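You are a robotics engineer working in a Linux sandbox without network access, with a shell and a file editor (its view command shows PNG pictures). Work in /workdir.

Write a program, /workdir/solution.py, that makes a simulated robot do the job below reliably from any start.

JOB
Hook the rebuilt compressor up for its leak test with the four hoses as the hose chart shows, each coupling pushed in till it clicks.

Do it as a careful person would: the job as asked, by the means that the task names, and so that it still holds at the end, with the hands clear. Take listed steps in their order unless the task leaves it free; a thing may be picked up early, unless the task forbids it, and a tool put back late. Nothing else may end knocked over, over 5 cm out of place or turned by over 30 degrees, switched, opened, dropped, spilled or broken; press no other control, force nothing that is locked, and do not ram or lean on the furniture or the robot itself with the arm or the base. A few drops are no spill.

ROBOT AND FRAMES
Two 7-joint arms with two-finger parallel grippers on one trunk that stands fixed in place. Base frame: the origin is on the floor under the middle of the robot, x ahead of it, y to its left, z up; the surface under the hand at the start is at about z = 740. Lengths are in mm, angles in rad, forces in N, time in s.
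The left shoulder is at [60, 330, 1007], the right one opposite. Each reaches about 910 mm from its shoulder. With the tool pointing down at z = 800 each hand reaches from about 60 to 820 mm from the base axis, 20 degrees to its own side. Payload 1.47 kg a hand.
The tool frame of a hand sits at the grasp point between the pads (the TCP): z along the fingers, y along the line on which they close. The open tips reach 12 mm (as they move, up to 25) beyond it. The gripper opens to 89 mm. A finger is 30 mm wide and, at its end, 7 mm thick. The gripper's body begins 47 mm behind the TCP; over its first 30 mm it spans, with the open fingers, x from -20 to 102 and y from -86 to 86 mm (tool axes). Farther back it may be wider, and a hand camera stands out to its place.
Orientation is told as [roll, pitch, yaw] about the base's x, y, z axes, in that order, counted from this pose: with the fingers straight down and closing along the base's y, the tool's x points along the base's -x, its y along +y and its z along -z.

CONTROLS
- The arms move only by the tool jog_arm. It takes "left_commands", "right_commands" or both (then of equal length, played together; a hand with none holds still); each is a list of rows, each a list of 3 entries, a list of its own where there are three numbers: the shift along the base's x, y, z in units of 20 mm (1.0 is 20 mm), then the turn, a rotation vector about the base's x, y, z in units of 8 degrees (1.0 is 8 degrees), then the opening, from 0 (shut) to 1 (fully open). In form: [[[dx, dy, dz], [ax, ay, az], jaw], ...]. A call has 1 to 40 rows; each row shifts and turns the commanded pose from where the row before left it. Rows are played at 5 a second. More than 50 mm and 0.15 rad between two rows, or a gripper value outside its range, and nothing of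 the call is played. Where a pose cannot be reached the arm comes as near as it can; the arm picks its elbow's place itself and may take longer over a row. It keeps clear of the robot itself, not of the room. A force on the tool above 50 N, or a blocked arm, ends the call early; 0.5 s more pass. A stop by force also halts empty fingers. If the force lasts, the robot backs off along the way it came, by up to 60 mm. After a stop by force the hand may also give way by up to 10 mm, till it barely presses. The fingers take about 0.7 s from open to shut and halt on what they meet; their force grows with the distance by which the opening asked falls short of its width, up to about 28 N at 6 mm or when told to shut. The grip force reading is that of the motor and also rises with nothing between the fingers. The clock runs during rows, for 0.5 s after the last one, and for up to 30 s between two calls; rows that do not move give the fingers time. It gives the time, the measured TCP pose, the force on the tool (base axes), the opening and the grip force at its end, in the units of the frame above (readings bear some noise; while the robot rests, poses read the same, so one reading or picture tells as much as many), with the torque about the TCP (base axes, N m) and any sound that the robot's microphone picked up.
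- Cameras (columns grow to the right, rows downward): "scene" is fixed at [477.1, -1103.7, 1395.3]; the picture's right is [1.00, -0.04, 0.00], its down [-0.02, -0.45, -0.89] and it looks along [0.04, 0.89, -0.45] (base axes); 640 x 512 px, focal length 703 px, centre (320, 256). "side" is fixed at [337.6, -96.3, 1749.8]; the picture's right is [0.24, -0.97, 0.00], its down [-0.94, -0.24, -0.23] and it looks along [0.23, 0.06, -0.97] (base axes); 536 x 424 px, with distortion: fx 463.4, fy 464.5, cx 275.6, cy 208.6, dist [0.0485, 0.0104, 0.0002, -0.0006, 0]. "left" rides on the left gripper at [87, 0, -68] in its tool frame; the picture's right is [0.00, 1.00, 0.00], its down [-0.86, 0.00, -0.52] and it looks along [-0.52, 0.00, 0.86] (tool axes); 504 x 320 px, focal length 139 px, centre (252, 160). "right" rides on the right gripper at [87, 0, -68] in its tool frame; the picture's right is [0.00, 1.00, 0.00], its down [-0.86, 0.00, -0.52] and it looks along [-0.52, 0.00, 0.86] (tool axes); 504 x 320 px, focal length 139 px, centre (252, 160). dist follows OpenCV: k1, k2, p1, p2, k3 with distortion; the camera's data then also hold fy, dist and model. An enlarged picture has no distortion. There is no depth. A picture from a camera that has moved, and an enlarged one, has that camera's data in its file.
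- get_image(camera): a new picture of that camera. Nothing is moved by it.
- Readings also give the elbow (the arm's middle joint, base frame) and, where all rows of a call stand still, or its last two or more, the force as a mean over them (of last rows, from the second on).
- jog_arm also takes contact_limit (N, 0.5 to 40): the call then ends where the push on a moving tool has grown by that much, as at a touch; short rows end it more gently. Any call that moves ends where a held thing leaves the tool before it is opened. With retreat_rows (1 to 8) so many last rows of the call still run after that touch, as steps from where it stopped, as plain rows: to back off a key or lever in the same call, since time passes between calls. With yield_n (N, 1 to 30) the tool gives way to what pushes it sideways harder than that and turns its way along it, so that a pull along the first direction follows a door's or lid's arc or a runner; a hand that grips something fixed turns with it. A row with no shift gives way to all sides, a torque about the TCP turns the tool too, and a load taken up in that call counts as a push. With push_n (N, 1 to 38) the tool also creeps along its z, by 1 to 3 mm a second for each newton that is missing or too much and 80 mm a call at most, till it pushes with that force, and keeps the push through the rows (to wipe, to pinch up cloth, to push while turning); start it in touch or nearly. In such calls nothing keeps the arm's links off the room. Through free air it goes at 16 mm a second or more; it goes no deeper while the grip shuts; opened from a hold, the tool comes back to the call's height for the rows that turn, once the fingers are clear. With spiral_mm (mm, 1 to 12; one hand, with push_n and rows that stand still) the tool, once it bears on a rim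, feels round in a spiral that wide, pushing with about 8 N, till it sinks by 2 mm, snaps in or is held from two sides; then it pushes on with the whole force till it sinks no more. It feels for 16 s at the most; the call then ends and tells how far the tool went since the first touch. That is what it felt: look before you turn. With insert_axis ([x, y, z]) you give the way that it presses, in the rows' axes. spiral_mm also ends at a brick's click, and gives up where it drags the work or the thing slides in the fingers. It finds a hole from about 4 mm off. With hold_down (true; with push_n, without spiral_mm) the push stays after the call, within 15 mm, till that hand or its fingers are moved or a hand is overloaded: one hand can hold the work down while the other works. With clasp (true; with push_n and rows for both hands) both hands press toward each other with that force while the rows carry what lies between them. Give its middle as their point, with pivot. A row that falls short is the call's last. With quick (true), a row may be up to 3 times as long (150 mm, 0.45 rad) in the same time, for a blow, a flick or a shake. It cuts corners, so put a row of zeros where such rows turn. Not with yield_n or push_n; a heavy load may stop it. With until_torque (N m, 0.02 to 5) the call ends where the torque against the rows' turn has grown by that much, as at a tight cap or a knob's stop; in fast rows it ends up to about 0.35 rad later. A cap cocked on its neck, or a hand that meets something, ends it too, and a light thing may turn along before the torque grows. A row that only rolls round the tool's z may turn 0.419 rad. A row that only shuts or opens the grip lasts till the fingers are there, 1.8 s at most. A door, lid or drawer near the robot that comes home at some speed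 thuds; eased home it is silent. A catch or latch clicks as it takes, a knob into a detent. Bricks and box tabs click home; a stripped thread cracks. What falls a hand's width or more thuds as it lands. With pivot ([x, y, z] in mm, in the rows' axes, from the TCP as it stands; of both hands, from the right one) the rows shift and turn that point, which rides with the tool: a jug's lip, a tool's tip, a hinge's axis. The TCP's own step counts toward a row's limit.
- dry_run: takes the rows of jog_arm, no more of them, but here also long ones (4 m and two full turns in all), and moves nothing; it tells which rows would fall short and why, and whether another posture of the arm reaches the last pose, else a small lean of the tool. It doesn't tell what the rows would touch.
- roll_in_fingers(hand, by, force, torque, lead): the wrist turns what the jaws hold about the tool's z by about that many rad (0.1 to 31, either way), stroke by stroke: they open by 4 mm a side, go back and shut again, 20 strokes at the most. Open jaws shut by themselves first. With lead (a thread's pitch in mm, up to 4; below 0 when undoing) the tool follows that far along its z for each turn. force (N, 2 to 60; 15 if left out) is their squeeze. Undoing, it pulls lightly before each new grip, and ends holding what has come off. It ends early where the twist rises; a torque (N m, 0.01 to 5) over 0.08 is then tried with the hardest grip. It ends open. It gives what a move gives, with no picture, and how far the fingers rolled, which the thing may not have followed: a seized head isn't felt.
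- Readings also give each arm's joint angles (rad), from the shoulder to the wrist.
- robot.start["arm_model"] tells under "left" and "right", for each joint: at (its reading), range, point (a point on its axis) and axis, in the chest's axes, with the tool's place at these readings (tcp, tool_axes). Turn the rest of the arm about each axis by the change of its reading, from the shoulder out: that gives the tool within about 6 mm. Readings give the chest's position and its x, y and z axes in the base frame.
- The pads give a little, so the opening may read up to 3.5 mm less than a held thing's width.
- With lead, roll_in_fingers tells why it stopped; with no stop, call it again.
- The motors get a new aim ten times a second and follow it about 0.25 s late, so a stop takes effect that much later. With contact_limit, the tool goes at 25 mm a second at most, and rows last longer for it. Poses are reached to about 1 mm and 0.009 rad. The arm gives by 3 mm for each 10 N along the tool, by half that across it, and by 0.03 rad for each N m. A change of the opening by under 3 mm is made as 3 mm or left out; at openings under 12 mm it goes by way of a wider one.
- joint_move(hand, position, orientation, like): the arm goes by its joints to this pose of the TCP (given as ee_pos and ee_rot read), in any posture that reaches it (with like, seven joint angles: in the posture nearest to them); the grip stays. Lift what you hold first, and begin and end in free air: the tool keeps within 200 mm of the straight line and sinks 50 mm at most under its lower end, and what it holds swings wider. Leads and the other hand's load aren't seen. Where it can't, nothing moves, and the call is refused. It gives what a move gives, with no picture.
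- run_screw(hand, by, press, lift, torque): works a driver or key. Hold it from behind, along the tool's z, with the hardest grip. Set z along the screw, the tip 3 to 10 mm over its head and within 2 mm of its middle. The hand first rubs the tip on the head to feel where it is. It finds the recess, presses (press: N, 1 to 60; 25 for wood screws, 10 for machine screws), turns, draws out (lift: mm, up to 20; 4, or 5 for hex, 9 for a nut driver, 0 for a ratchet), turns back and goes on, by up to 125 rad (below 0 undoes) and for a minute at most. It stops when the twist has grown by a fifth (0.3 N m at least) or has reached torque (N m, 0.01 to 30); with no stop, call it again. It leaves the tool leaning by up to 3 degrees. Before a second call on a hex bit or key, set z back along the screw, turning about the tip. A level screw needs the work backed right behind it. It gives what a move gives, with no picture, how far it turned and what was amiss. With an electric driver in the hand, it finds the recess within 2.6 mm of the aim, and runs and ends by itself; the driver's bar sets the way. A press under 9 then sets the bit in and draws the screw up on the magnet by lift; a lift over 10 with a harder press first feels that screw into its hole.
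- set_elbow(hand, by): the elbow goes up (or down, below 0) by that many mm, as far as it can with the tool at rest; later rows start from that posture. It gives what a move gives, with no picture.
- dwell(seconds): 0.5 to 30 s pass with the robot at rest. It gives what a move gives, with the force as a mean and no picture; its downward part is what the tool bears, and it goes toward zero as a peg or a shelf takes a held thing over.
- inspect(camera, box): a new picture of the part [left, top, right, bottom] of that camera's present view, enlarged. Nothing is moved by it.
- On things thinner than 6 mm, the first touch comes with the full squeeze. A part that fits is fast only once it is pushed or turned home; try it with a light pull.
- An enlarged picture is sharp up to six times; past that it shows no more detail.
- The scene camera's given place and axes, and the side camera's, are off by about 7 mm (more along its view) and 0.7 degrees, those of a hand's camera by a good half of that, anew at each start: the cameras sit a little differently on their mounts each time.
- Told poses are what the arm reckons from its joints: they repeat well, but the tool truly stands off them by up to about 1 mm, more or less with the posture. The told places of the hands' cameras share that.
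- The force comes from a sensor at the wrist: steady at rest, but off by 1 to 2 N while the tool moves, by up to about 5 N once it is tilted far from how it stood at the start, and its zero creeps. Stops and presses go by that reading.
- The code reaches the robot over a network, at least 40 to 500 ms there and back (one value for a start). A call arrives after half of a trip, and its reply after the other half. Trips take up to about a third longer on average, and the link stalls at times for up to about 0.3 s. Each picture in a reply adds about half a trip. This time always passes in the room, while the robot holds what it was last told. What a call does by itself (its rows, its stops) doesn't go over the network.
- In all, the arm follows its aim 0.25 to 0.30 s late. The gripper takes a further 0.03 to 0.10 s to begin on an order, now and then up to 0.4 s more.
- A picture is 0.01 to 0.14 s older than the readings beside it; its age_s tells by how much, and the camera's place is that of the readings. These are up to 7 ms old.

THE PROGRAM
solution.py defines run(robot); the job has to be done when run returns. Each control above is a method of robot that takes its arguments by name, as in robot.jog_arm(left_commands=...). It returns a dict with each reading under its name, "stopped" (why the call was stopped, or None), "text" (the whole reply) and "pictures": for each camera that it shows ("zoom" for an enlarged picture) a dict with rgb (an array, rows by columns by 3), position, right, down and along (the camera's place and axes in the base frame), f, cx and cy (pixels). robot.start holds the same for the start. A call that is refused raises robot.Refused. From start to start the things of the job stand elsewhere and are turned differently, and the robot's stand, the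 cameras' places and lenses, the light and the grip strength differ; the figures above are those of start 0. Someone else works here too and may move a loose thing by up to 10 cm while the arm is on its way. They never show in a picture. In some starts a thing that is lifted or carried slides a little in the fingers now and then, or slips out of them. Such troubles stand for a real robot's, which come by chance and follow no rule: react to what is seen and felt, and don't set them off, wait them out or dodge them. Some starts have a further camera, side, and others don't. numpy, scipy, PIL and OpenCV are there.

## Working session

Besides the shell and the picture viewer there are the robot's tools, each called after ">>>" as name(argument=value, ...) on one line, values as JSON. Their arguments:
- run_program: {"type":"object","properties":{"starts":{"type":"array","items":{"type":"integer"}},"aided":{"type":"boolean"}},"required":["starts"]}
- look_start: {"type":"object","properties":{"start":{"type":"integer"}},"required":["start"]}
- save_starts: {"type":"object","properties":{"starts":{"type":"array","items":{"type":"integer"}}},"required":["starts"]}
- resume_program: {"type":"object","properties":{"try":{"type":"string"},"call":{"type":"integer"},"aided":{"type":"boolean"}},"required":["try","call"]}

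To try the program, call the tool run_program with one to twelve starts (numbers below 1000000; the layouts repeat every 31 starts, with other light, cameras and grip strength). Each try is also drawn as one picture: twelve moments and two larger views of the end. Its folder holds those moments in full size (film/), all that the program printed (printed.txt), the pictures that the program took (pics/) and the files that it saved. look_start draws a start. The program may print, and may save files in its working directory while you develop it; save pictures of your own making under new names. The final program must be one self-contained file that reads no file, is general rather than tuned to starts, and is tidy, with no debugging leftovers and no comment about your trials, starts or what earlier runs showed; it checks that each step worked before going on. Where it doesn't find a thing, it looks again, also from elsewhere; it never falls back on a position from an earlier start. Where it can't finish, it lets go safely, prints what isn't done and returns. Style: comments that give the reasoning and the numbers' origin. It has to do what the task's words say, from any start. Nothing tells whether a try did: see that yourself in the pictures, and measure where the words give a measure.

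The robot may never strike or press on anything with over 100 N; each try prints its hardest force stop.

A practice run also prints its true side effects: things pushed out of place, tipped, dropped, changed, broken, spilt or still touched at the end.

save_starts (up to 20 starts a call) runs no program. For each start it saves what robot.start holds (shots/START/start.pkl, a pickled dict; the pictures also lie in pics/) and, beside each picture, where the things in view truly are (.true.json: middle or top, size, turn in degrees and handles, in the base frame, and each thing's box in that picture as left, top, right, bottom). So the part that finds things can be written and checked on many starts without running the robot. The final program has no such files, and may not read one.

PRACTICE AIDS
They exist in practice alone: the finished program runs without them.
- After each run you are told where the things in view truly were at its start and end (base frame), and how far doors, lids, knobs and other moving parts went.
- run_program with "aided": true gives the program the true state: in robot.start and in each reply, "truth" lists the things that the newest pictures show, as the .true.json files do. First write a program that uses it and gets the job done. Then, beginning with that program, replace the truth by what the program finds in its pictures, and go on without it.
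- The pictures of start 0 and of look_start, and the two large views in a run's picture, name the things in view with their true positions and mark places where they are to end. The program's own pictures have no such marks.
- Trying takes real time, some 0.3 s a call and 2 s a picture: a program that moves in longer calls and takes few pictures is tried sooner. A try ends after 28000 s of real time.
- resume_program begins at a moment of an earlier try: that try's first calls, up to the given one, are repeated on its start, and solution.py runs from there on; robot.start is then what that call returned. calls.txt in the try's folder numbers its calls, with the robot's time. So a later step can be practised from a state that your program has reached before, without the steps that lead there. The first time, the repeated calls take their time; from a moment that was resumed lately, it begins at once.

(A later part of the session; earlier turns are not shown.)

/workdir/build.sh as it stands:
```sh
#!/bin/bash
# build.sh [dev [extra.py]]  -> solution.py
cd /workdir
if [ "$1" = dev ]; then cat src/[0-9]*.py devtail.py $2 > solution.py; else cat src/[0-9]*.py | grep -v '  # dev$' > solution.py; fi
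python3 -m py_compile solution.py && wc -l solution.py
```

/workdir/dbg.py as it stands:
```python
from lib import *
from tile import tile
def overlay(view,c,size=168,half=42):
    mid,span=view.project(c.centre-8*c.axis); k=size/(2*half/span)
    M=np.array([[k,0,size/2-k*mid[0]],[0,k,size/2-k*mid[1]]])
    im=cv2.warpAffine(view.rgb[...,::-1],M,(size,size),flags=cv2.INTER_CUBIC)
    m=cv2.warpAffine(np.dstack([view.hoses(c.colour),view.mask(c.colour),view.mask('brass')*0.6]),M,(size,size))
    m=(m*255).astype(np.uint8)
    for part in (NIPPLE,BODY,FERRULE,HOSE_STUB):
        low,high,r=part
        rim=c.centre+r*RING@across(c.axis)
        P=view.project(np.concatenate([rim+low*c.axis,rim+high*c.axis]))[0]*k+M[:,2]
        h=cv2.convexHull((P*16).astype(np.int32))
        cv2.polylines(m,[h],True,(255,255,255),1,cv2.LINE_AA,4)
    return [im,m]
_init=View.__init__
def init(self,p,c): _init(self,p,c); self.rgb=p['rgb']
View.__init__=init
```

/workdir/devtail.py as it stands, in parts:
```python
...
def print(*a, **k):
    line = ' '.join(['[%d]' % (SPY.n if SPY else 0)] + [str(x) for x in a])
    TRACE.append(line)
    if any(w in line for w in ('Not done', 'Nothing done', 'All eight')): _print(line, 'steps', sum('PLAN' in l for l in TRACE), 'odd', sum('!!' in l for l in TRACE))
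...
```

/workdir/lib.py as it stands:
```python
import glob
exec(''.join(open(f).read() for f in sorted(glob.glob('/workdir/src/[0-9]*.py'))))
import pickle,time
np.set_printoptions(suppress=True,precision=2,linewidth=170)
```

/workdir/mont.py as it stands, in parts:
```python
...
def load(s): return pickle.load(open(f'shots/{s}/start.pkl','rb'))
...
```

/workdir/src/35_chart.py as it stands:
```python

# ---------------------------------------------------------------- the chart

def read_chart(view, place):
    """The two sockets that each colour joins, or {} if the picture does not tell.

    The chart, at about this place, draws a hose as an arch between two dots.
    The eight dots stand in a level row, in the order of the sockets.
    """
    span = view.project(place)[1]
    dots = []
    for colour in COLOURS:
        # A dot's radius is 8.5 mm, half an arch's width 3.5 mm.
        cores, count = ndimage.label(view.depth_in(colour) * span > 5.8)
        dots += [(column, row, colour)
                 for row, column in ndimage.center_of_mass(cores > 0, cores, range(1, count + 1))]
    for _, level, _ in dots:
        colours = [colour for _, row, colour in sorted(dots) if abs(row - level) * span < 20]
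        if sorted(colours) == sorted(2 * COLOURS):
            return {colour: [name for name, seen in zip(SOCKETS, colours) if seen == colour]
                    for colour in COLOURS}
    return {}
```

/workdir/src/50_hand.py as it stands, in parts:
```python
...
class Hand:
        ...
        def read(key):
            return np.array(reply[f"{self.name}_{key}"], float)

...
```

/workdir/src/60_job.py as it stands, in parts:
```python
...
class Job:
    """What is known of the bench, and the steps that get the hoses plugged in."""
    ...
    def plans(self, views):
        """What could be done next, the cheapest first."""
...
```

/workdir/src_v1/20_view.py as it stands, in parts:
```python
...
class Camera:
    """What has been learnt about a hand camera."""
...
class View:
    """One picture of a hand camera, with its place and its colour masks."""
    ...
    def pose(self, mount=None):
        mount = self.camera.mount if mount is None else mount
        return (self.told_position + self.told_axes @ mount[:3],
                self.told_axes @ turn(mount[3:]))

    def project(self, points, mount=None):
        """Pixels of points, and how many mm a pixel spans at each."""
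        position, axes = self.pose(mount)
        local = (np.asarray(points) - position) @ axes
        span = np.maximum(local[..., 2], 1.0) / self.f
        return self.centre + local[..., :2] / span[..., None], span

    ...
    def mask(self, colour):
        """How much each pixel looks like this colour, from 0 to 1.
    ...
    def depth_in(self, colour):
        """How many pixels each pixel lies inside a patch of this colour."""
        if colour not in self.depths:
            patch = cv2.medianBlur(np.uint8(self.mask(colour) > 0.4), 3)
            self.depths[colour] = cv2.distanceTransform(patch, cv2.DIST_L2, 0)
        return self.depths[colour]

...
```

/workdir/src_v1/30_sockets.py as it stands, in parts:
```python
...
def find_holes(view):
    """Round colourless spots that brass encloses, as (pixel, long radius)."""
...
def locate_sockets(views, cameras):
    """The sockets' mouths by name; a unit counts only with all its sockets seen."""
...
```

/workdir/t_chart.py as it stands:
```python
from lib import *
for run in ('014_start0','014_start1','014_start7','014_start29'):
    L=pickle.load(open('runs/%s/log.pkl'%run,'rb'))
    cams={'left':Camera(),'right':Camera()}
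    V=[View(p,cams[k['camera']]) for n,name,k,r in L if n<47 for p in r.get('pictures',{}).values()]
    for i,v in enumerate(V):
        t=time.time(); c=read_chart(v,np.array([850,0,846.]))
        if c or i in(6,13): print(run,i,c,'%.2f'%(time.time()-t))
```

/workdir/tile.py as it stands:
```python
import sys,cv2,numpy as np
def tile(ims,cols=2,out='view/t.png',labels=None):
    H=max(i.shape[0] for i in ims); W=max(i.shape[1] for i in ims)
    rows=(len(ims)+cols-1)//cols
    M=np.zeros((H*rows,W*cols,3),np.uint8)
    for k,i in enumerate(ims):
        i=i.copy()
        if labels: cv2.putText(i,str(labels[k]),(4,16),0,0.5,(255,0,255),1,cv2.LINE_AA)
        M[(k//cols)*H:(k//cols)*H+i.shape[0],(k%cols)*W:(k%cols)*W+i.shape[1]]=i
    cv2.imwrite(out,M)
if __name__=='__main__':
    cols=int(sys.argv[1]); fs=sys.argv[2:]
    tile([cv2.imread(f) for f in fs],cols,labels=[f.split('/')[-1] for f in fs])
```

```bash
cd /workdir && python3 - <<'E'
p='src/35_chart.py'; s=open(p).read()
s=s.replace('''        # A dot's radius is 8.5 mm, half an arch's width 3.5 mm.
        cores, count = ndimage.label(view.depth_in(colour) * span > 5.8)
''','''        # Pixels lie up to 6 mm deep in a dot, and 3 mm in an arch.
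        cores, count = ndimage.label(ndimage.binary_dilation(view.depth_in(colour) * span > 4, iterations=3))
''')
open(p,'w').write(s)
E
python3 t_chart.py
cat > t_plan.py <<'E'
# offline planning on logged survey: t_plan.py RUN lo hi PLUGGED,...
from lib import *
import sys
run,lo,hi=sys.argv[1],int(sys.argv[2]),int(sys.argv[3])
L=pickle.load(open('runs/%s/log.pkl'%run,'rb'))
class R: start=L[0][3]; Refused=Exception
job=Job(R); cams={h.name:h.camera for h in job.hands}
pics=[(n,k['camera'],p) for n,name,k,r in L for p in r.get('pictures',{}).values() if name=='inspect']
V=[View(p,cams[c]) for n,c,p in (pics[:14] if run<'015' else pics[:12])]
job.sockets=locate_sockets(V,list(cams.values())); job.middle=(job.sockets['VAC']+job.sockets['LOW'])/2; job.middle[2]=740.4
job.chart={'yellow': ['INLET', 'VAC'], 'green': ['N2', 'GAS'], 'blue': ['LOW', 'S'], 'red': ['HIGH', 'D']}
job.plugged=set(sys.argv[4].split(','))-{''}
views=[View(p,cams[c]) for n,c,p in pics if lo<=n<=hi]
t=time.time(); P=job.plans(views); print(len(views),'views',time.time()-t)
for p in P[:8]: print(round(p.cost),p.coupling.colour,p.socket,type(p.means).__name__,p.means.pose.position,p.means.pose.axes[:,2],p.means.pose.axes[:,0],p.means[1:])
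E
python3 t_plan.py 014_start29 392 408 VAC,INLET,HIGH,D,N2,GAS; python3 t_plan.py 014_start29 141 156 VAC,INLET;  python3 t_plan.py 014_start29 46 61 ''
```

```text
014_start0 6 {'yellow': ['INLET', 'VAC'], 'green': ['N2', 'GAS'], 'blue': ['LOW', 'S'], 'red': ['HIGH', 'D']} 0.02
014_start0 13 {'yellow': ['INLET', 'VAC'], 'green': ['N2', 'GAS'], 'blue': ['LOW', 'S'], 'red': ['HIGH', 'D']} 0.02
014_start1 6 {'yellow': ['INLET', 'VAC'], 'green': ['N2', 'GAS'], 'blue': ['LOW', 'S'], 'red': ['HIGH', 'D']} 0.02
014_start1 13 {'yellow': ['INLET', 'VAC'], 'green': ['N2', 'GAS'], 'blue': ['LOW', 'S'], 'red': ['HIGH', 'D']} 0.02
014_start7 6 {'yellow': ['INLET', 'VAC'], 'green': ['N2', 'GAS'], 'blue': ['LOW', 'S'], 'red': ['HIGH', 'D']} 0.02
014_start7 13 {'yellow': ['INLET', 'VAC'], 'green': ['N2', 'GAS'], 'blue': ['LOW', 'S'], 'red': ['HIGH', 'D']} 0.02
014_start29 6 {'yellow': ['INLET', 'VAC'], 'green': ['N2', 'GAS'], 'blue': ['LOW', 'S'], 'red': ['HIGH', 'D']} 0.02
014_start29 13 {'yellow': ['INLET', 'VAC'], 'green': ['N2', 'GAS'], 'blue': ['LOW', 'S'], 'red': ['HIGH', 'D']} 0.02
loose [('blue', [626.0, -344.0, 748.0], [0.2, -1.0, 0.0]), ('blue', [611.0, 150.0, 749.0], [0.0, 1.0, 0.0])]
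   blue S 74 []
   blue S 74 [121, 123, 123]
   blue LOW 54 []
   blue LOW 54 [101, 101, 103]
4 views 1.272226095199585
101 blue LOW Rake [620.72 149.16 765.98] [ 0.57 -0.02 -0.82] [0.03 1.   0.  ] (array([-109.94,    3.77,    0.  ]),)
101 blue LOW Rake [620.72 149.16 765.98] [ 0.57 -0.02 -0.82] [-0.03 -1.   -0.  ] (array([-109.94,    3.77,    0.  ]),)
103 blue LOW Rake [626.39 148.97 767.32] [ 0.34 -0.01 -0.94] [ 0.03  1.   -0.  ] (array([-109.94,    3.77,    0.  ]),)
103 blue LOW Rake [626.39 148.97 767.32] [ 0.34 -0.01 -0.94] [-0.03 -1.    0.  ] (array([-109.94,    3.77,    0.  ]),)
104 blue LOW Rake [619.18 104.2  765.98] [ 0.57 -0.02 -0.82] [0.03 1.   0.  ] (array([-109.94,    3.77,    0.  ]),)
104 blue LOW Rake [619.18 104.2  765.98] [ 0.57 -0.02 -0.82] [-0.03 -1.   -0.  ] (array([-109.94,    3.77,    0.  ]),)
104 blue LOW Rake [612.72 149.44 765.98] [ 0.57 -0.02 -0.82] [0.03 1.   0.  ] (array([-109.94,    3.77,    0.  ]),)
104 blue LOW Rake [612.72 149.44 765.98] [ 0.57 -0.02 -0.82] [-0.03 -1.   -0.  ] (array([-109.94,    3.77,    0.  ]),)
loose [('green', [535.0, -136.0, 761.0], [-0.6, 0.6, -0.5]), ('blue', [459.0, -274.0, 747.0], [-0.5, -0.8, -0.1]), ('blue', [581.0, 190.0, 749.0], [-0.1, 1.0, 0.0]), ('red', [563.0, -419.0, 749.0], [0.1, -1.0, -0.0]), ('red', [518.0, 92.0, 747.0], [0.1, 1.0, -0.0])]
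   green N2 57 [67, 68, 69]
   green N2 57 []
   blue S 106 [112, 114]
   blue S 106 []
   blue LOW 87 [98, 99]
   blue LOW 87 [130, 130, 131]
   red D 108 [116, 118]
   red D 108 []
   red HIGH 89 [97, 98]
   red HIGH 89 []
4 views 1.4946930408477783
67 green N2 Grip [ 546.84 -134.96  777.51] [-0.42 -0.4  -0.81] [ 0.44 -0.88  0.2 ] (array([-0.2 , -0.73, -0.65]), np.float64(0.4363323129985824), 28.0)
68 green N2 Grip [ 546.84 -134.96  777.51] [-0.42 -0.4  -0.81] [ 0.44 -0.88  0.2 ] (array([-0.2 , -0.73, -0.65]), np.float64(0.4363323129985824), 22.0)
69 green N2 Grip [ 547.35 -139.68  775.9 ] [-0.49 -0.24 -0.84] [ 0.36 -0.93  0.06] (array([-0.2 , -0.73, -0.65]), np.float64(0.6108652381980153), 28.0)
71 green N2 Grip [ 547.35 -139.68  775.9 ] [-0.49 -0.24 -0.84] [ 0.36 -0.93  0.06] (array([-0.2 , -0.73, -0.65]), np.float64(0.6108652381980153), 22.0)
73 green N2 Grip [ 544.67 -140.98  777.3 ] [-0.26 -0.13 -0.96] [ 0.52 -0.85 -0.03] (array([ 0.08, -0.6 , -0.8 ]), np.float64(0.6108652381980153), 22.0)
76 green N2 Grip [ 540.78 -132.59  781.04] [-0.07 -0.41 -0.91] [ 0.58 -0.76  0.3 ] (array([ 0.08, -0.6 , -0.8 ]), np.float64(0.2617993877991494), 22.0)
77 green N2 Grip [ 542.92 -136.87  779.56] [-0.17 -0.28 -0.95] [ 0.56 -0.82  0.14] (array([ 0.08, -0.6 , -0.8 ]), np.float64(0.4363323129985824), 22.0)
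78 green N2 Grip [ 544.67 -140.98  777.3 ] [-0.26 -0.13 -0.96] [ 0.52 -0.85 -0.03] (array([ 0.08, -0.6 , -0.8 ]), np.float64(0.6108652381980153), 28.0)
loose [('yellow', [380.0, -213.0, 748.0], [-0.2, -1.0, 0.0]), ('yellow', [486.0, 310.0, 749.0], [0.2, 1.0, -0.0]), ('green', [535.0, -135.0, 760.0], [-0.6, 0.6, -0.5]), ('blue', [459.0, -273.0, 747.0], [-0.5, -0.8, -0.1]), ('blue', [581.0, 190.0, 750.0], [-0.1, 1.0, 0.0]), ('red', [563.0, -419.0, 748.0], [0.1, -1.0, -0.0]), ('red', [518.0, 93.0, 750.0], [0.0, 1.0, -0.0])]
   yellow VAC 65 [72, 74]
   yellow VAC 65 []
   yellow INLET 75 [82, 84]
   yellow INLET 75 []
   green N2 57 [66, 68, 69]
   green N2 57 []
   blue S 106 [112, 114]
   blue S 106 []
   blue LOW 87 [97, 99]
   blue LOW 87 [130, 130, 131]
   red D 108 [116, 118]
   red D 108 []
   red HIGH 89 [96, 97]
   red HIGH 89 []
4 views 1.5799691677093506
66 green N2 Grip [ 546.91 -134.7   777.1 ] [-0.43 -0.39 -0.81] [ 0.44 -0.88  0.19] (array([-0.21, -0.73, -0.65]), np.float64(0.4363323129985824), 28.0)
68 green N2 Grip [ 546.91 -134.7   777.1 ] [-0.43 -0.39 -0.81] [ 0.44 -0.88  0.19] (array([-0.21, -0.73, -0.65]), np.float64(0.4363323129985824), 22.0)
69 green N2 Grip [ 547.39 -139.41  775.46] [-0.5  -0.23 -0.83] [ 0.35 -0.93  0.05] (array([-0.21, -0.73, -0.65]), np.float64(0.6108652381980153), 28.0)
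71 green N2 Grip [ 547.39 -139.41  775.46] [-0.5  -0.23 -0.83] [ 0.35 -0.93  0.05] (array([-0.21, -0.73, -0.65]), np.float64(0.6108652381980153), 22.0)
72 yellow VAC Grip [ 382.25 -201.38  768.58] [-0.06 -0.27 -0.96] [ 0.2   0.94 -0.28] (array([-0.  , -0.02, -1.  ]), np.float64(0.2617993877991494), 28.0)
74 yellow VAC Grip [ 382.25 -201.38  768.58] [-0.06 -0.27 -0.96] [ 0.2   0.94 -0.28] (array([-0.  , -0.02, -1.  ]), np.float64(0.2617993877991494), 22.0)
78 green N2 Grip [ 545.92 -129.88  778.04] [-0.35 -0.54 -0.77] [ 0.5  -0.8   0.33] (array([-0.21, -0.73, -0.65]), np.float64(0.2617993877991494), 22.0)
79 green N2 Grip [ 544.71 -140.7   776.87] [-0.27 -0.12 -0.96] [ 0.52 -0.86 -0.03] (array([ 0.08, -0.59, -0.8 ]), np.float64(0.6108652381980153), 22.0)
```

```bash
cd /workdir && ./build.sh dev
```

```text
1119 solution.py
```

>>> run_program(starts=[7,29,6])

```text
start 7: the program ran to its end; ended at 4466 s after 2652 calls; force stops 1, the hardest at 74 N; side effects: none; picture: runs/015_start7/film.png
truly, at the start (base frame, mm): green hose middle [630.0, 147.0, 745.0]; green coupling middle [611.0, -65.0, 748.0], turned 15.0 degrees; green coupling middle [651.0, 358.0, 748.0], turned -158.0 degrees; yellow hose middle [500.0, 144.0, 745.0]; yellow coupling middle [464.0, -121.0, 748.0], turned 8.0 degrees; yellow coupling middle [537.0, 409.0, 748.0], turned -166.0 degrees; blue hose middle [631.0, 190.0, 747.0]; blue coupling middle [559.0, 427.0, 748.0], turned -160.0 degrees; blue coupling middle [688.0, -51.0, 748.0], turned -165.0 degrees; red hose middle [515.0, 42.0, 745.0]; red coupling middle [560.0, 296.0, 748.0], turned -157.0 degrees; red coupling middle [463.0, -210.0, 748.0], turned 8.0 degrees; sight glass middle [575.0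, 525.0, 758.0], turned -90.0 degrees
truly, at the end (base frame, mm): green hose middle [730.0, 214.0, 924.0]; green coupling middle [725.0, 175.0, 804.0], turned 179.0 degrees; green coupling middle [725.0, 270.0, 823.0], turned -125.0 degrees; yellow hose middle [735.0, 248.0, 957.0]; yellow coupling middle [725.0, 125.0, 805.0], turned 179.0 degrees; yellow coupling middle [725.0, 385.0, 856.0], turned -85.0 degrees; blue hose middle [695.0, -28.0, 952.0]; blue coupling middle [725.0, 76.0, 804.0], turned -71.0 degrees; blue coupling middle [725.0, -175.0, 902.0], turned -23.0 degrees; red hose middle [661.0, -58.0, 920.0]; red coupling middle [725.0, 25.0, 804.0], turned -133.0 degrees; red coupling middle [580.0, -150.0, 782.0], turned 48.0 degrees; sight glass middle [575.0, 525.0, 758.0], turned -90.0 degrees; suction cap middle [555.0, -580.0, 748.0], turned 90.0 degrees; high-side valve middle [635.0, 525.0, 766.0], turned -90.0 degrees; high-side gauge middle [710.0, 525.0, 792.0], turned -90.0 degrees
[2652] Not done: red hose at D steps 24 odd 4

start 29: the program ran to its end; ended at 2017 s after 1068 calls; force stops 6, the hardest at 71 N; side effects: none; picture: runs/015_start29/film.png
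truly, at the start (base frame, mm): green hose middle [655.0, -282.0, 845.0]; green coupling middle [766.0, -446.0, 842.0], turned -65.0 degrees; green coupling middle [535.0, -135.0, 761.0], turned 126.0 degrees; yellow hose middle [431.0, 49.0, 745.0]; yellow coupling middle [379.0, -213.0, 748.0], turned 4.0 degrees; yellow coupling middle [485.0, 311.0, 748.0], turned -169.0 degrees; blue hose middle [555.0, -50.0, 749.0]; blue coupling middle [580.0, 191.0, 748.0], turned -177.0 degrees; blue coupling middle [458.0, -273.0, 748.0], turned 147.0 degrees; red hose middle [531.0, -163.0, 745.0]; red coupling middle [517.0, 93.0, 748.0], turned -169.0 degrees; red coupling middle [562.0, -418.0, 748.0], turned 25.0 degrees
truly, at the end (base frame, mm): green hose middle [684.0, 43.0, 917.0]; green coupling middle [675.0, 25.0, 804.0], turned 123.0 degrees; green coupling middle [675.0, 121.0, 824.0], turned -168.0 degrees; yellow hose middle [673.0, 100.0, 956.0]; yellow coupling middle [675.0, -25.0, 804.0], turned 180.0 degrees; yellow coupling middle [675.0, 235.0, 856.0], turned -55.0 degrees; blue hose middle [685.0, -184.0, 964.0]; blue coupling middle [676.0, -75.0, 804.0], turned 3.0 degrees; blue coupling middle [675.0, -325.0, 902.0], turned -92.0 degrees; red hose middle [683.0, -237.0, 972.0]; red coupling middle [675.0, -125.0, 804.0], turned -177.0 degrees; red coupling middle [675.0, -374.0, 902.0], turned 85.0 degrees; sight glass middle [525.0, 375.0, 758.0], turned -90.0 degrees; high-side handwheel middle [490.0, 485.0, 748.0], turned 90.0 degrees; high-side valve middle [585.0, 375.0, 766.0], turned -90.0 degrees; high-side gauge middle [660.0, 375.0, 792.0], turned -90.0 degrees
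[1068] All eight couplings have clicked in. steps 16 odd 15

start 6: the program ran to its end; ended at 1046 s after 548 calls; force stops 0; side effects: none; picture: runs/015_start6/film.png
truly, at the start (base frame, mm): green hose middle [565.0, 115.0, 745.0]; green coupling middle [542.0, -96.0, 748.0], turned 13.0 degrees; green coupling middle [600.0, 324.0, 748.0], turned -166.0 degrees; yellow hose middle [484.0, 44.0, 747.0]; yellow coupling middle [484.0, -223.0, 748.0], turned -88.0 degrees; yellow coupling middle [503.0, 311.0, 748.0], turned -164.0 degrees; blue hose middle [620.0, 43.0, 764.0]; blue coupling middle [694.0, 258.0, 841.0], turned -91.0 degrees; blue coupling middle [578.0, -197.0, 748.0], turned -7.0 degrees; red hose middle [476.0, -97.0, 745.0]; red coupling middle [544.0, 151.0, 748.0], turned -173.0 degrees; red coupling middle [428.0, -350.0, 748.0], turned 21.0 degrees
truly, at the end (base frame, mm): green hose middle [680.0, 116.0, 925.0]; green coupling middle [675.0, 75.0, 804.0], turned 180.0 degrees; green coupling middle [675.0, 171.0, 823.0], turned -122.0 degrees; yellow hose middle [683.0, 148.0, 956.0]; yellow coupling middle [675.0, 25.0, 804.0], turned 179.0 degrees; yellow coupling middle [674.0, 285.0, 856.0], turned -77.0 degrees; blue hose middle [678.0, -133.0, 966.0]; blue coupling middle [675.0, -25.0, 804.0], turned -150.0 degrees; blue coupling middle [675.0, -275.0, 902.0], turned -179.0 degrees; red hose middle [686.0, -188.0, 971.0]; red coupling middle [675.0, -75.0, 804.0], turned -177.0 degrees; red coupling middle [675.0, -324.0, 902.0], turned 81.0 degrees; sight glass middle [525.0, 425.0, 758.0], turned -90.0 degrees; high-side valve middle [585.0, 425.0, 766.0], turned -90.0 degrees; high-side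 handwheel middle [490.0, 535.0, 748.0], turned 90.0 degrees; high-side gauge middle [660.0, 425.0, 792.0], turned -90.0 degrees
[548] All eight couplings have clicked in. steps 9 odd 0
```

```bash
cd /workdir && cat > show.sh <<'E'
#!/bin/bash
grep -v "^\[[0-9]*\]    \(green\|red\|blue\|yellow\)\|=====\|eased" runs/$1/trace.txt | sed 's/np.float64//g; s/array//g; s/  */ /g' | cut -c1-${2:-230}
E
chmod +x show.sh; ./show.sh 015_start7 | grep -v "out of reach" | head -90; grep -c "out of reach" runs/015_start7/trace.txt
```

```text
[40] {'INLET': [724.2, 385.4, 844.7], 'GAS': [724.6, 175.2, 792.8], 'VAC': [724.6, 125.2, 792.9], 'LOW': [724.5, 75.2, 793.1], 'HIGH': [724.4, 25.4, 793.3], 'S': [724.8, -175.7, 890.0], 'D': [724.8, -223.4, 889.7], 'N2': [724.5, 2
[44] {'yellow': ['INLET', 'VAC'], 'green': ['N2', 'GAS'], 'blue': ['LOW', 'S'], 'red': ['HIGH', 'D']}
[58] loose [('yellow', [537.0, 409.0, 749.0], [0.1, 1.0, 0.1]), ('yellow', [464.0, -120.0, 749.0], [-0.1, -1.0, 0.0]), ('green', [610.0, -64.0, 746.0], [-0.0, -1.0, -0.0]), ('green', [651.0, 358.0, 749.0], [0.1, 1.0, -0.0]), ('blu
[59] PLAN left red HIGH Grip 70
[66] pick left (([-0. , -0.01, -1. ]), (0.2617993877991494), 28.0) [-0.86 -0.11 0.58] [0.13 0.99 0.01] [0.06 0.05]
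[68] width 16.3 [ 0. -0.1 0.1] [-0.12 0.48 -0.17]
[72] held [-6.1 -0. 21.29] [-0.97 0. 0.26] seen [-6.32 -0.11 21.52] [-0.97 0.01 0.23] [0.44] hole [-1.22 -0.16 0. ]
[80] push 23.8/0 22.9/3 22.9/8 22.8/12 22.8/16 22.7/18 [-2.4 0.1 17.9] False [ 0.03 1.71 1.33 1.41 0.06 -1.42 -1.33] [346.9 271.1 953. ]
[85] held [-6.32 -0.11 21.52] [-0.97 0.01 0.23] seen [-6.63 0.32 22.32] [-0.96 0. 0.29] [0.48] hole [-1.31 -0.48 0. ]
[100] push 23.5/-0 21.1/1 19.9/5 18.9/7 16.3/8 16.3/11 16.2/14 15.8/18 15.8/23 15.7/25 15.6/29 15.5/33 7.7/27 [ 0.2 -0.2 26.9] True [ 0.03 1.73 1.36 1.39 0.09 -1.41 -1.36] [345.9 270. 947.9]
[120] loose [('yellow', [463.0, -121.0, 747.0], [-0.2, -1.0, 0.0]), ('yellow', [537.0, 409.0, 750.0], [0.1, 1.0, 0.0]), ('green', [610.0, -64.0, 746.0], [-0.0, -1.0, -0.1]), ('green', [650.0, 359.0, 750.0], [0.1, 1.0, -0.0]), ('bl
[121] PLAN right red D Grip 4
[128] pick right (([ 0.28, 0.33, -0.9 ]), (0.2617993877991494), 28.0) [ 1.61 -1.2 0.68] [-0.59 -0.69 -0.4 ] [0.09 0.09]
[130] width 17.3 [-0.2 0.1 -0.3] [ 0.25 -0.46 0.34]
[133] held [-6.65 -0. 20.62] [-0.97 0. 0.26] seen [-5.3 2.83 23.6 ] [-0.94 -0. 0.34] [0.56] hole [ 2.53 47.51 0. ]
[141] push 25.0/0 24.9/5 24.9/8 24.9/12 25.0/15 24.6/19 [-2.9 -1.1 18.9] False [ 2.79 -0.79 -2.31 2.11 0.49 -1.06 -0.73] [ 292. -373.9 1188.2]
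[146] held [-5.3 2.83 23.6 ] [-0.94 -0. 0.34] seen [-5.16 2.85 24.98] [-0.93 0.01 0.38] [0.51] hole [ 2.33 47.73 0. ]
[154] push 24.1/0 24.1/5 24.2/8 24.2/12 24.4/16 24.4/20 [-4.9 -1.3 20. ] False [ 2.77 -0.77 -2.28 2.11 0.55 -1.02 -0.77] [ 288.1 -375. 1192.9]
[159] held [-5.16 2.85 24.98] [-0.93 0.01 0.38] seen [-5.23 2.83 26.09] [-0.92 0. 0.39] [0.51] hole [ 2.76 47.68 0. ]
[167] push 24.3/0 23.6/4 23.7/7 23.7/11 23.7/15 23.8/18 [-2.5 -1.1 18. ] False [ 2.77 -0.77 -2.28 2.1 0.56 -1. -0.78] [ 287. -375.1 1194.1]
[172] held [-5.23 2.83 26.09] [-0.92 0. 0.39] seen [-5.52 2.84 26.6 ] [-0.92 0.01 0.39] [0.51] hole [ 2.63 47.71 0. ]
[193] push 23.5/-0 22.9/3 22.4/7 22.3/11 22.1/10 11.0/5 10.9/8 10.8/10 10.9/14 10.7/17 10.6/20 10.6/24 10.6/28 10.4/31 9.7/34 9.3/36 8.8/39 6.8/41 6.4/45 [-4.8 -1.2 44.9] False [ 2.79 -0.84 -2.31 2.13 0.46 -1.11 -0.72] [ 300. -378
[199] held [-5.52 2.84 26.6 ] [-0.92 0.01 0.39] seen [-4.84 3.17 27.13] [-0.89 -0.01 0.45] [0.52] hole [ 2.53 47.58 0. ]
[219] push 22.9/0 20.5/0 18.9/3 19.0/7 19.0/11 19.0/14 19.1/18 19.2/20 19.2/23 19.3/28 19.2/31 19.2/35 19.2/38 17.8/39 14.3/39 12.1/39 9.8/40 9.9/44 [-2. -1.2 44.3] False [ 2.8 -0.79 -2.31 2.08 0.57 -0.99 -0.78] [ 292.8 -370.9 118
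[225] held [-4.84 3.17 27.13] [-0.89 -0.01 0.45] seen [-4.61 2.79 24.45] [-0.94 -0.02 0.35] [1.14] hole [ 2.67 47.75 0. ]
[244] push 23.7/0 21.5/-0 18.1/-0 15.4/-0 12.0/-0 11.4/3 11.3/8 11.3/11 11.3/15 11.5/19 11.4/22 11.5/25 11.4/29 11.3/32 11.3/35 11.4/39 11.4/42 [-2.7 -0.8 42.3] False [ 2.79 -0.88 -2.31 2.12 0.4 -1.17 -0.71] [ 306. -380. 1167.1]
[268] loose [('yellow', [463.0, -120.0, 747.0], [-0.2, -1.0, 0.0]), ('yellow', [537.0, 409.0, 749.0], [0.1, 1.0, 0.0]), ('green', [650.0, 359.0, 750.0], [0.1, 1.0, -0.0]), ('green', [610.0, -63.0, 746.0], [0.0, -1.0, -0.1]), ('blu
[269] PLAN right red D Grip 19
[276] pick right (([ 0.57, 0.06, -0.82]), (0.2617993877991494), 28.0) [ 2.01 -1.4 3.35] [-0.65 -0.59 -0.47] [0.09 0.09]
[278] width 17.7 [0. 0.1 0. ] [-0.31 -0.63 -0.13]
[281] held [-6.06 -0. 20.2 ] [-0.96 0. 0.27] seen [-4.31 2.01 23.74] [-0.95 -0.02 0.32] [0.53] hole [ 1.83 -0.26 0. ]
[288] push 24.8/1 24.8/5 24.7/9 24.7/13 24.8/18 [-5.4 0.2 17.5] False [-2.06 -0.92 2.08 2.21 -0.06 -0.82 0.85] [ 217. -132. 1164.1]
[293] held [-4.31 2.01 23.74] [-0.95 -0.02 0.32] seen [-4.22 2.38 24.76] [-0.93 -0.01 0.37] [0.55] hole [ 1.87 -0.47 0. ]
[300] push 24.4/1 24.4/6 24.4/9 24.4/14 24.3/18 [-5.5 0.2 17.6] False [-2.06 -0.87 2.08 2.21 -0.13 -0.77 0.85] [ 213.9 -140.2 1176. ]
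[305] held [-4.22 2.38 24.76] [-0.93 -0.01 0.37] seen [-4.32 2.54 25.63] [-0.92 -0.01 0.39] [0.54] hole [ 1.75 -0.35 0. ]
[313] push 24.3/0 23.7/4 23.7/8 23.7/11 23.7/15 23.7/19 [-3.4 0.5 19.1] False [-2.06 -0.85 2.07 2.2 -0.15 -0.72 0.86] [ 211.8 -143.1 1181. ]
[318] held [-4.32 2.54 25.63] [-0.92 -0.01 0.39] seen [-4.16 2.48 26.34] [-0.92 -0.01 0.4 ] [0.55] hole [ 1.64 47.95 0. ]
[326] push 24.8/0 23.8/3 23.8/7 23.8/11 23.9/15 23.8/18 [-1.4 0.1 18.1] False [-2.05 -0.84 2.06 2.23 -0.18 -0.73 0.86] [ 209. -144. 1184.9]
[331] held [-4.16 2.48 26.34] [-0.92 -0.01 0.4 ] seen [-4.61 2.57 26.63] [-0.91 -0.01 0.41] [0.55] hole [ 1.68 47.5 0. ]
[340] push 24.4/0 23.1/3 23.0/7 22.8/11 22.8/15 22.9/17 22.8/21 [-3.3 -0.6 20.8] False [-2.06 -0.85 2.07 2.2 -0.18 -0.72 0.88] [ 213.1 -143.3 1182. ]
[345] held [-4.61 2.57 26.63] [-0.91 -0.01 0.41] seen [-4.8 2.74 26.94] [-0.92 -0.01 0.4 ] [0.55] hole [ 1.6 47.58 0. ]
[364] push 23.6/0 21.3/0 17.6/0 14.2/0 12.2/1 10.7/3 10.7/7 10.6/11 10.6/14 10.6/17 10.6/21 10.5/25 10.7/28 9.8/31 9.4/35 9.2/39 -0.4/29 [-2.2 -0.4 28.7] False [-2.04 -0.94 2.08 2.24 -0.08 -0.81 0.89] [ 214.1 -124.9 1158.9]
[388] loose [('yellow', [463.0, -120.0, 748.0], [-0.2, -1.0, 0.0]), ('yellow', [537.0, 409.0, 749.0], [0.1, 1.0, 0.0]), ('green', [650.0, 358.0, 749.0], [0.1, 1.0, -0.0]), ('green', [610.0, -63.0, 747.0], [0.0, -1.0, -0.2]), ('blu
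[389] PLAN right red D Grip 35
[396] pick right (([ 0.1 , 0.56, -0.82]), (0.2617993877991494), 28.0) [ 0.82 -0.68 -0.33] [-0.64 -0.62 -0.46] [0.08 0.08]
[398] width 17.7 [ 0. 0.2 -0.7] [ 0.18 -0.13 0.66]
[401] held [-6.72 0. 22.18] [-0.97 0. 0.26] seen [-5.2 2.78 24.66] [-0.95 0.01 0.32] [0.52] hole [ 2.7 -0.71 0. ]
[409] push 23.4/0 23.1/4 23.1/8 23.1/12 23.1/15 23.1/19 [-4.4 -0.9 19.1] False [-0.35 0.82 0.83 2.1 0.46 -1.09 -0.73] [ 297. -376.2 1181. ]
[414] held [-5.2 2.78 24.66] [-0.95 0.01 0.32] seen [-5.02 2.78 25.02] [-0.93 0.01 0.36] [0.54] hole [39.88 -0.71 0. ]
[422] push 23.9/0 23.1/4 23.2/8 23.2/12 23.1/15 23.2/19 [-2.5 -1.3 18.7] False [-0.38 0.79 0.86 2.11 0.52 -1.04 -0.76] [ 290.9 -378.1 1189. ]
[427] held [-5.02 2.78 25.02] [-0.93 0.01 0.36] seen [-4.7 2.66 25.73] [-0.93 0. 0.37] [0.53] hole [ 2.28 47.64 0. ]
[435] push 24.1/-0 23.2/2 23.2/7 23.2/11 23.3/14 23.3/18 [-3.6 -1.1 17.9] False [-0.37 0.79 0.86 2.1 0.52 -1.04 -0.76] [ 291. -376.9 1189.2]
[440] held [-4.7 2.66 25.73] [-0.93 0. 0.37] seen [-4.66 2.67 25.67] [-0.93 0. 0.37] [0.52] hole [ 2.46 47.87 0. ]
[448] push 23.6/-0 23.2/3 23.3/7 23.3/10 23.4/14 23.4/18 [-2. -0.7 17.5] False [-0.37 0.78 0.86 2.12 0.54 -1.04 -0.76] [ 289. -374.9 1192. ]
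[454] held [-4.66 2.67 25.67] [-0.93 0. 0.37] seen [-4.76 2.72 25.55] [-0.93 0. 0.37] [0.54] hole [ 2.37 47.69 0. ]
[462] push 24.0/0 22.9/3 22.9/7 22.9/11 23.0/14 23.3/18 [-3.4 -0.8 17.9] False [-0.37 0.8 0.86 2.09 0.52 -1.04 -0.78] [ 293. -377. 1186.1]
[467] held [-4.76 2.72 25.55] [-0.93 0. 0.37] seen [-5.33 2.83 24.73] [-0.94 0.02 0.34] [0.5] hole [ 2.1 47.53 0. ]
[487] push 24.4/0 21.0/0 19.0/-0 15.7/1 12.0/1 10.5/2 10.4/5 10.4/8 10.4/13 10.5/16 10.5/20 10.5/23 10.3/25 10.3/29 10.1/32 9.6/36 9.1/39 8.7/42 [-3.6 -1.2 42.5] False [-0.34 0.89 0.81 2.12 0.39 -1.19 -0.7 ] [ 308. -377. 1164.9]
[511] loose [('yellow', [463.0, -120.0, 748.0], [-0.2, -1.0, 0.0]), ('yellow', [537.0, 409.0, 749.0], [0.1, 1.0, 0.0]), ('green', [650.0, 358.0, 749.0], [0.1, 1.0, -0.0]), ('blue', [687.0, -49.0, 746.0], [0.3, -1.0, -0.0]), ('blue
[512] PLAN right red D Grip 52
[519] pick right (([ 0.36, 0.33, -0.87]), (0.6108652381980153), 28.0) [ 0.7 -2.49 0.31] [-0.66 -0.58 -0.48] [0.06 0.1 ]
[521] width 16.3 [-0.4 -0.2 -0.4] [0.47 0.43 0.38]
[524] held [-9.35 -0. 18.16] [-0.82 -0. 0.57] seen [-7.28 2.17 20.61] [-0.79 -0.02 0.61] [0.68] hole [ 1.88 47.13 0. ]
[532] push 24.1/0 22.7/3 22.8/7 22.8/11 22.9/14 22.8/18 [-4.2 -1.9 17.8] False [-0.15 0.4 0.27 1.88 -1.92 0.15 1.9 ] [ 220.9 -340.9 1256.8]
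[537] held [-7.28 2.17 20.61] [-0.79 -0.02 0.61] seen [-6.6 2.29 20.77] [-0.79 -0.04 0.61] [0.79] hole [ 2.13 46.88 0. ]
[545] push 23.4/0 23.3/3 23.3/7 23.2/10 23.3/14 23.3/17 [-3.8 -1.3 17.3] False [-0.16 0.4 0.28 1.87 -1.95 0.15 1.92] [ 220.9 -341.1 1256.8]
[550] held [-6.6 2.29 20.77] [-0.79 -0.04 0.61] seen [-5.91 2.37 20.58] [-0.81 -0.06 0.59] [0.75] hole [ 2.05 47.09 0. ]
[558] push 24.2/0 24.1/3 24.1/7 24.1/11 24.1/14 24.1/17 [-4.1 -1.2 17.3] False [-0.18 0.41 0.3 1.87 -2.07 0.17 2.03] [ 223.2 -342.9 1256.1]
[563] held [-5.91 2.37 20.58] [-0.81 -0.06 0.59] seen [-5.39 2.41 20.32] [-0.81 -0.05 0.59] [0.65] hole [ 2.31 47.05 0. ]
[571] push 25.6/2 25.5/6 25.6/10 25.6/13 25.6/16 25.6/20 [-4. -1.4 20.3] False [-0.18 0.39 0.31 1.89 -2.08 0.19 2.06] [ 217.8 -342. 1259.1]
[576] held [-5.39 2.41 20.32] [-0.81 -0.05 0.59] seen [-5.04 2.69 20.26] [-0.81 -0.08 0.58] [0.91] hole [ 1.99 46.97 0. ]
[584] push 25.1/3 25.1/6 25.1/10 25.2/13 25.2/17 25.2/20 [-4.4 -0.7 20.4] False [-0.19 0.41 0.32 1.86 -2.09 0.17 2.05] [ 224. -344.9 1254.9]
[589] held [-5.04 2.69 20.26] [-0.81 -0.08 0.58] seen [-4.55 2.61 19.99] [-0.81 -0.07 0.58] [0.75] hole [ 1.91 47.14 0. ]
[608] push 26.1/3 26.0/6 25.8/10 14.7/0 14.1/2 14.1/6 14.1/10 14.1/13 14.2/17 14.2/20 14.3/23 14.3/27 14.4/30 14.4/33 13.2/34 12.8/38 12.8/42 [-5.8 -0.3 41.7] False [-0.25 0.41 0.41 1.93 -2.32 0.27 2.27] [ 220.1 -348.9 1257.1]
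[631] loose [('yellow', [463.0, -120.0, 747.0], [-0.2, -1.0, 0.0]), ('yellow', [537.0, 409.0, 750.0], [0.1, 1.0, 0.0]), ('green', [650.0, 359.0, 750.0], [0.1, 1.0, -0.0]), ('green', [610.0, -64.0, 746.0], [0.0, -1.0, -0.1]), ('blu
[632] PLAN right red D Grip 68
[639] pick right (([ 0.57, 0.08, -0.82]), (0.6108652381980153), 28.0) [ 1.78 -1.33 3.28] [-0.63 -0.6 -0.49] [0.06 0.14]
[641] width 17.7 [-0.6 -0.3 -0.4] [ 0.06 0.66 -0.34]
[644] held [-9.15 0. 17.58] [-0.82 -0. 0.58] seen [-6.74 1.94 20.33] [-0.79 -0.01 0.62] [0.72] hole [ 1.85 47.17 0. ]
[652] push 25.5/2 25.6/6 25.6/10 25.6/13 25.5/16 25.6/20 [-4.6 -0.6 20.1] False [-0.09 0.39 0.2 1.87 -1.93 0.13 1.93] [ 220. -334. 1258.]
[657] held [-6.74 1.94 20.33] [-0.79 -0.01 0.62] seen [-6.09 2.09 20.34] [-0.79 -0.03 0.62] [0.73] hole [ 1.96 46.99 0. ]
[664] push 25.9/4 25.8/6 25.9/11 25.9/13 25.9/17 [-3.5 -0.9 17.3] False [-0.09 0.39 0.2 1.87 -1.92 0.12 1.92] [ 218.9 -334.1 1258. ]
[669] held [-6.09 2.09 20.34] [-0.79 -0.03 0.62] seen [-5.35 2.09 20.28] [-0.79 -0.05 0.61] [0.87] hole [ 1.97 47.07 0. ]
[676] push 26.2/4 26.2/7 26.3/10 26.1/14 26.1/17 [-3.3 -0.9 17.3] False [-0.09 0.4 0.19 1.86 -1.93 0.12 1.92] [ 221.8 -334.9 1257.1]
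[681] held [-5.35 2.09 20.28] [-0.79 -0.05 0.61] seen [-4.88 2.06 19.89] [-0.79 -0.06 0.61] [0.88] hole [ 2.03 47.03 0. ]
[688] push 27.1/4 27.1/7 27.1/11 27.1/14 27.2/18 [-4.1 -1. 17.5] False [-0.09 0.38 0.2 1.88 -1.97 0.13 1.97] [ 218. -334.1 1259. ]
[693] held [-4.88 2.06 19.89] [-0.79 -0.06 0.61] seen [-4.27 2.14 19.46] [-0.79 -0.06 0.61] [0.85] hole [ 2.12 47.17 0. ]
[702] push 25.4/2 24.2/6 21.8/7 21.9/10 21.8/14 21.2/16 20.7/18 [-4. -1. 18.2] False [-0.1 0.42 0.21 1.85 -2.01 0.14 2.01] [ 226. -335. 1254.]
[707] held [-4.27 2.14 19.46] [-0.79 -0.06 0.61] seen [-4.39 2.12 18.95] [-0.82 -0.02 0.57] [0.46] hole [ 2.15 47.16 0. ]
[714] push 28.3/5 28.1/8 28.2/11 28.1/15 28.2/18 [-4.9 -0.9 18.3] False [-0.14 0.38 0.27 1.89 -2.18 0.18 2.17] [ 215.1 -336.9 1261. ]
3
```

View /workdir/runs/015_start7/film.png

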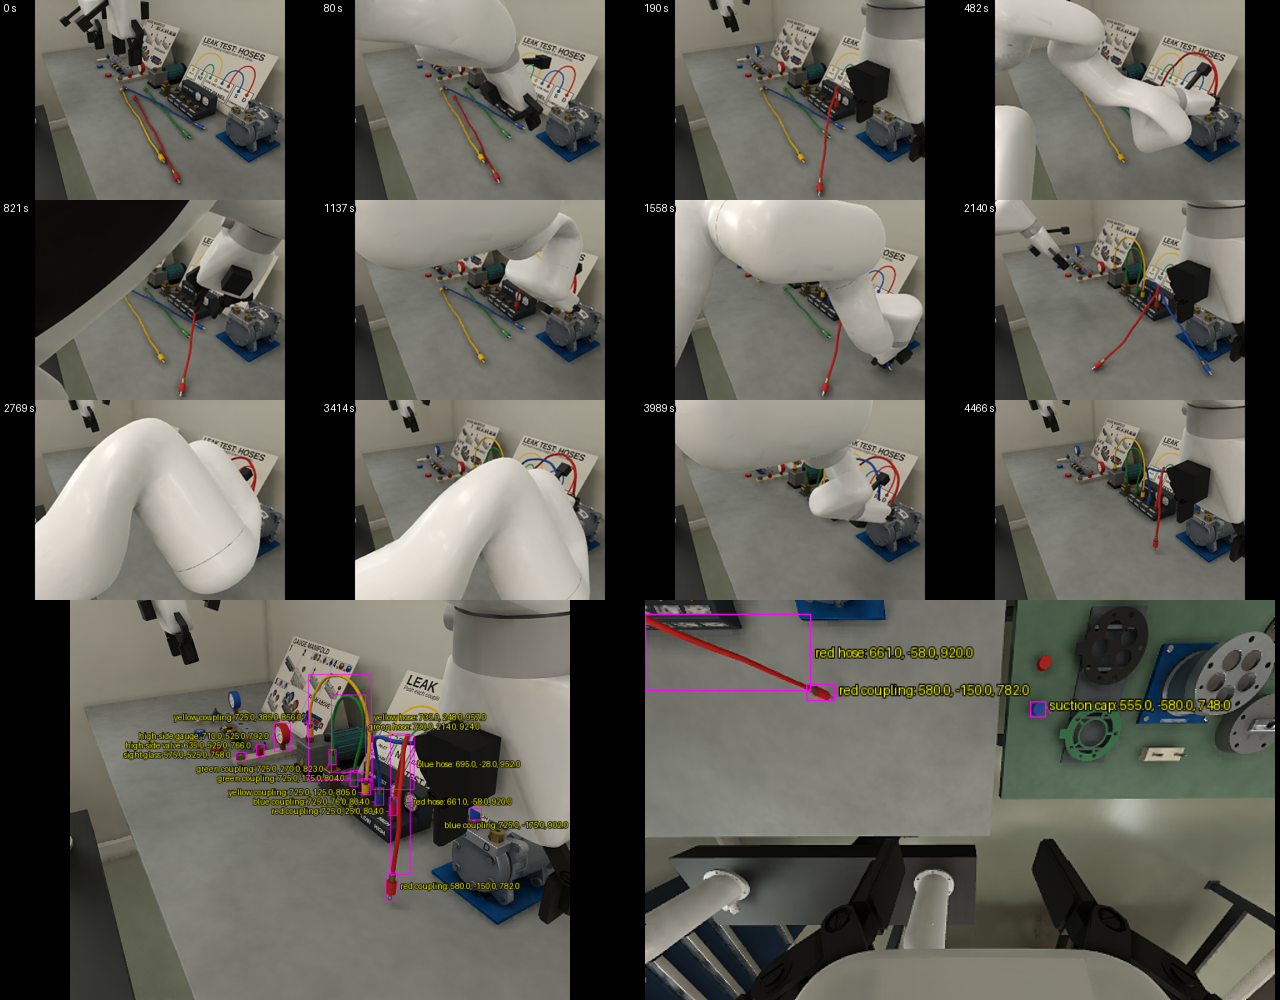

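```bash
cd /workdir && cat > t_meas.py <<'E'
from dbg import *
import sys
def load(run):
    L=pickle.load(open('runs/%s/log.pkl'%run,'rb'))
    cams={'left':Camera(),'right':Camera()}
    pics=[(n,k['camera'],p) for n,name,k,r in L for p in r.get('pictures',{}).values() if name=='inspect']
    V=[View(p,cams[c]) for n,c,p in (pics[:14] if run<'015' else pics[:12])]
    S=locate_sockets(V,list(cams.values()))
    return L,cams,pics,S,V
if __name__=='__main__':
    L,cams,pics,S,V=load(sys.argv[1])
    for c in cams: print(c,cams[c].mount[:3],np.degrees(cams[c].mount[3:]))
    print([len(find_holes(v)) for v in V])
    ims=[];lab=[]
    for n,c,p in pics:
        if n in map(int,sys.argv[2:]):
            v=View(p,cams[c]); im=v.rgb[...,::-1].copy(); m=cv2.cvtColor(np.uint8(v.mask('brass')*255),cv2.COLOR_GRAY2BGR)
            for px,r in find_holes(v): cv2.circle(m,tuple(np.int32(px)),3,(0,0,255),-1)
            for s in S.values(): cv2.drawMarker(m,tuple(np.int32(v.project(s)[0])),(0,255,0),0,8)
            ims+=[im,m]; lab+=[str(n),'']
    tile(ims,2,labels=lab)
E
python3 t_meas.py 015_start7 72 133 281 524; python3 - <<'E'
import pickle,numpy as np
L=pickle.load(open('/workdir/runs/015_start6/log.pkl','rb'))
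A=[];b=[];last=0;tot={}
for n,name,k,r in L:
    dt=r.get('clock',last)-last; last=r.get('clock',last)
    A.append([1,dt,len(r.get('pictures',{}))]); b.append(r['real']); t=tot.setdefault(name+('/limit' if 'contact_limit' in k else ''),[0,0,0]); t[0]+=1;t[1]+=dt;t[2]+=r['real']
print(np.linalg.lstsq(np.array(A),np.array(b),rcond=None)[0],sum(b)); print({k:np.round(v).tolist() for k,v in tot.items()})
E
```

```text
left [ 0.12  3.97 -2.76] [ 0.32 -0.16  0.03]
right [-2.69 -4.9  -1.75] [-0.31 -0.47  0.08]
[6, 6, 6, 4, 3, 4, 3, 2, 2, 4, 2, 4]
[-0.40206953  1.30250625  0.92547281] 1221.1433799266815
{'joint_move': [11.0, 30.0, 22.0], 'jog_arm': [279.0, 476.0, 513.0], 'dwell': [99.0, 104.0, 91.0], 'inspect': [85.0, 0.0, 44.0], 'dry_run': [9.0, 0.0, 14.0], 'jog_arm/limit': [61.0, 430.0, 525.0], 'set_elbow': [4.0, 5.0, 12.0]}
```

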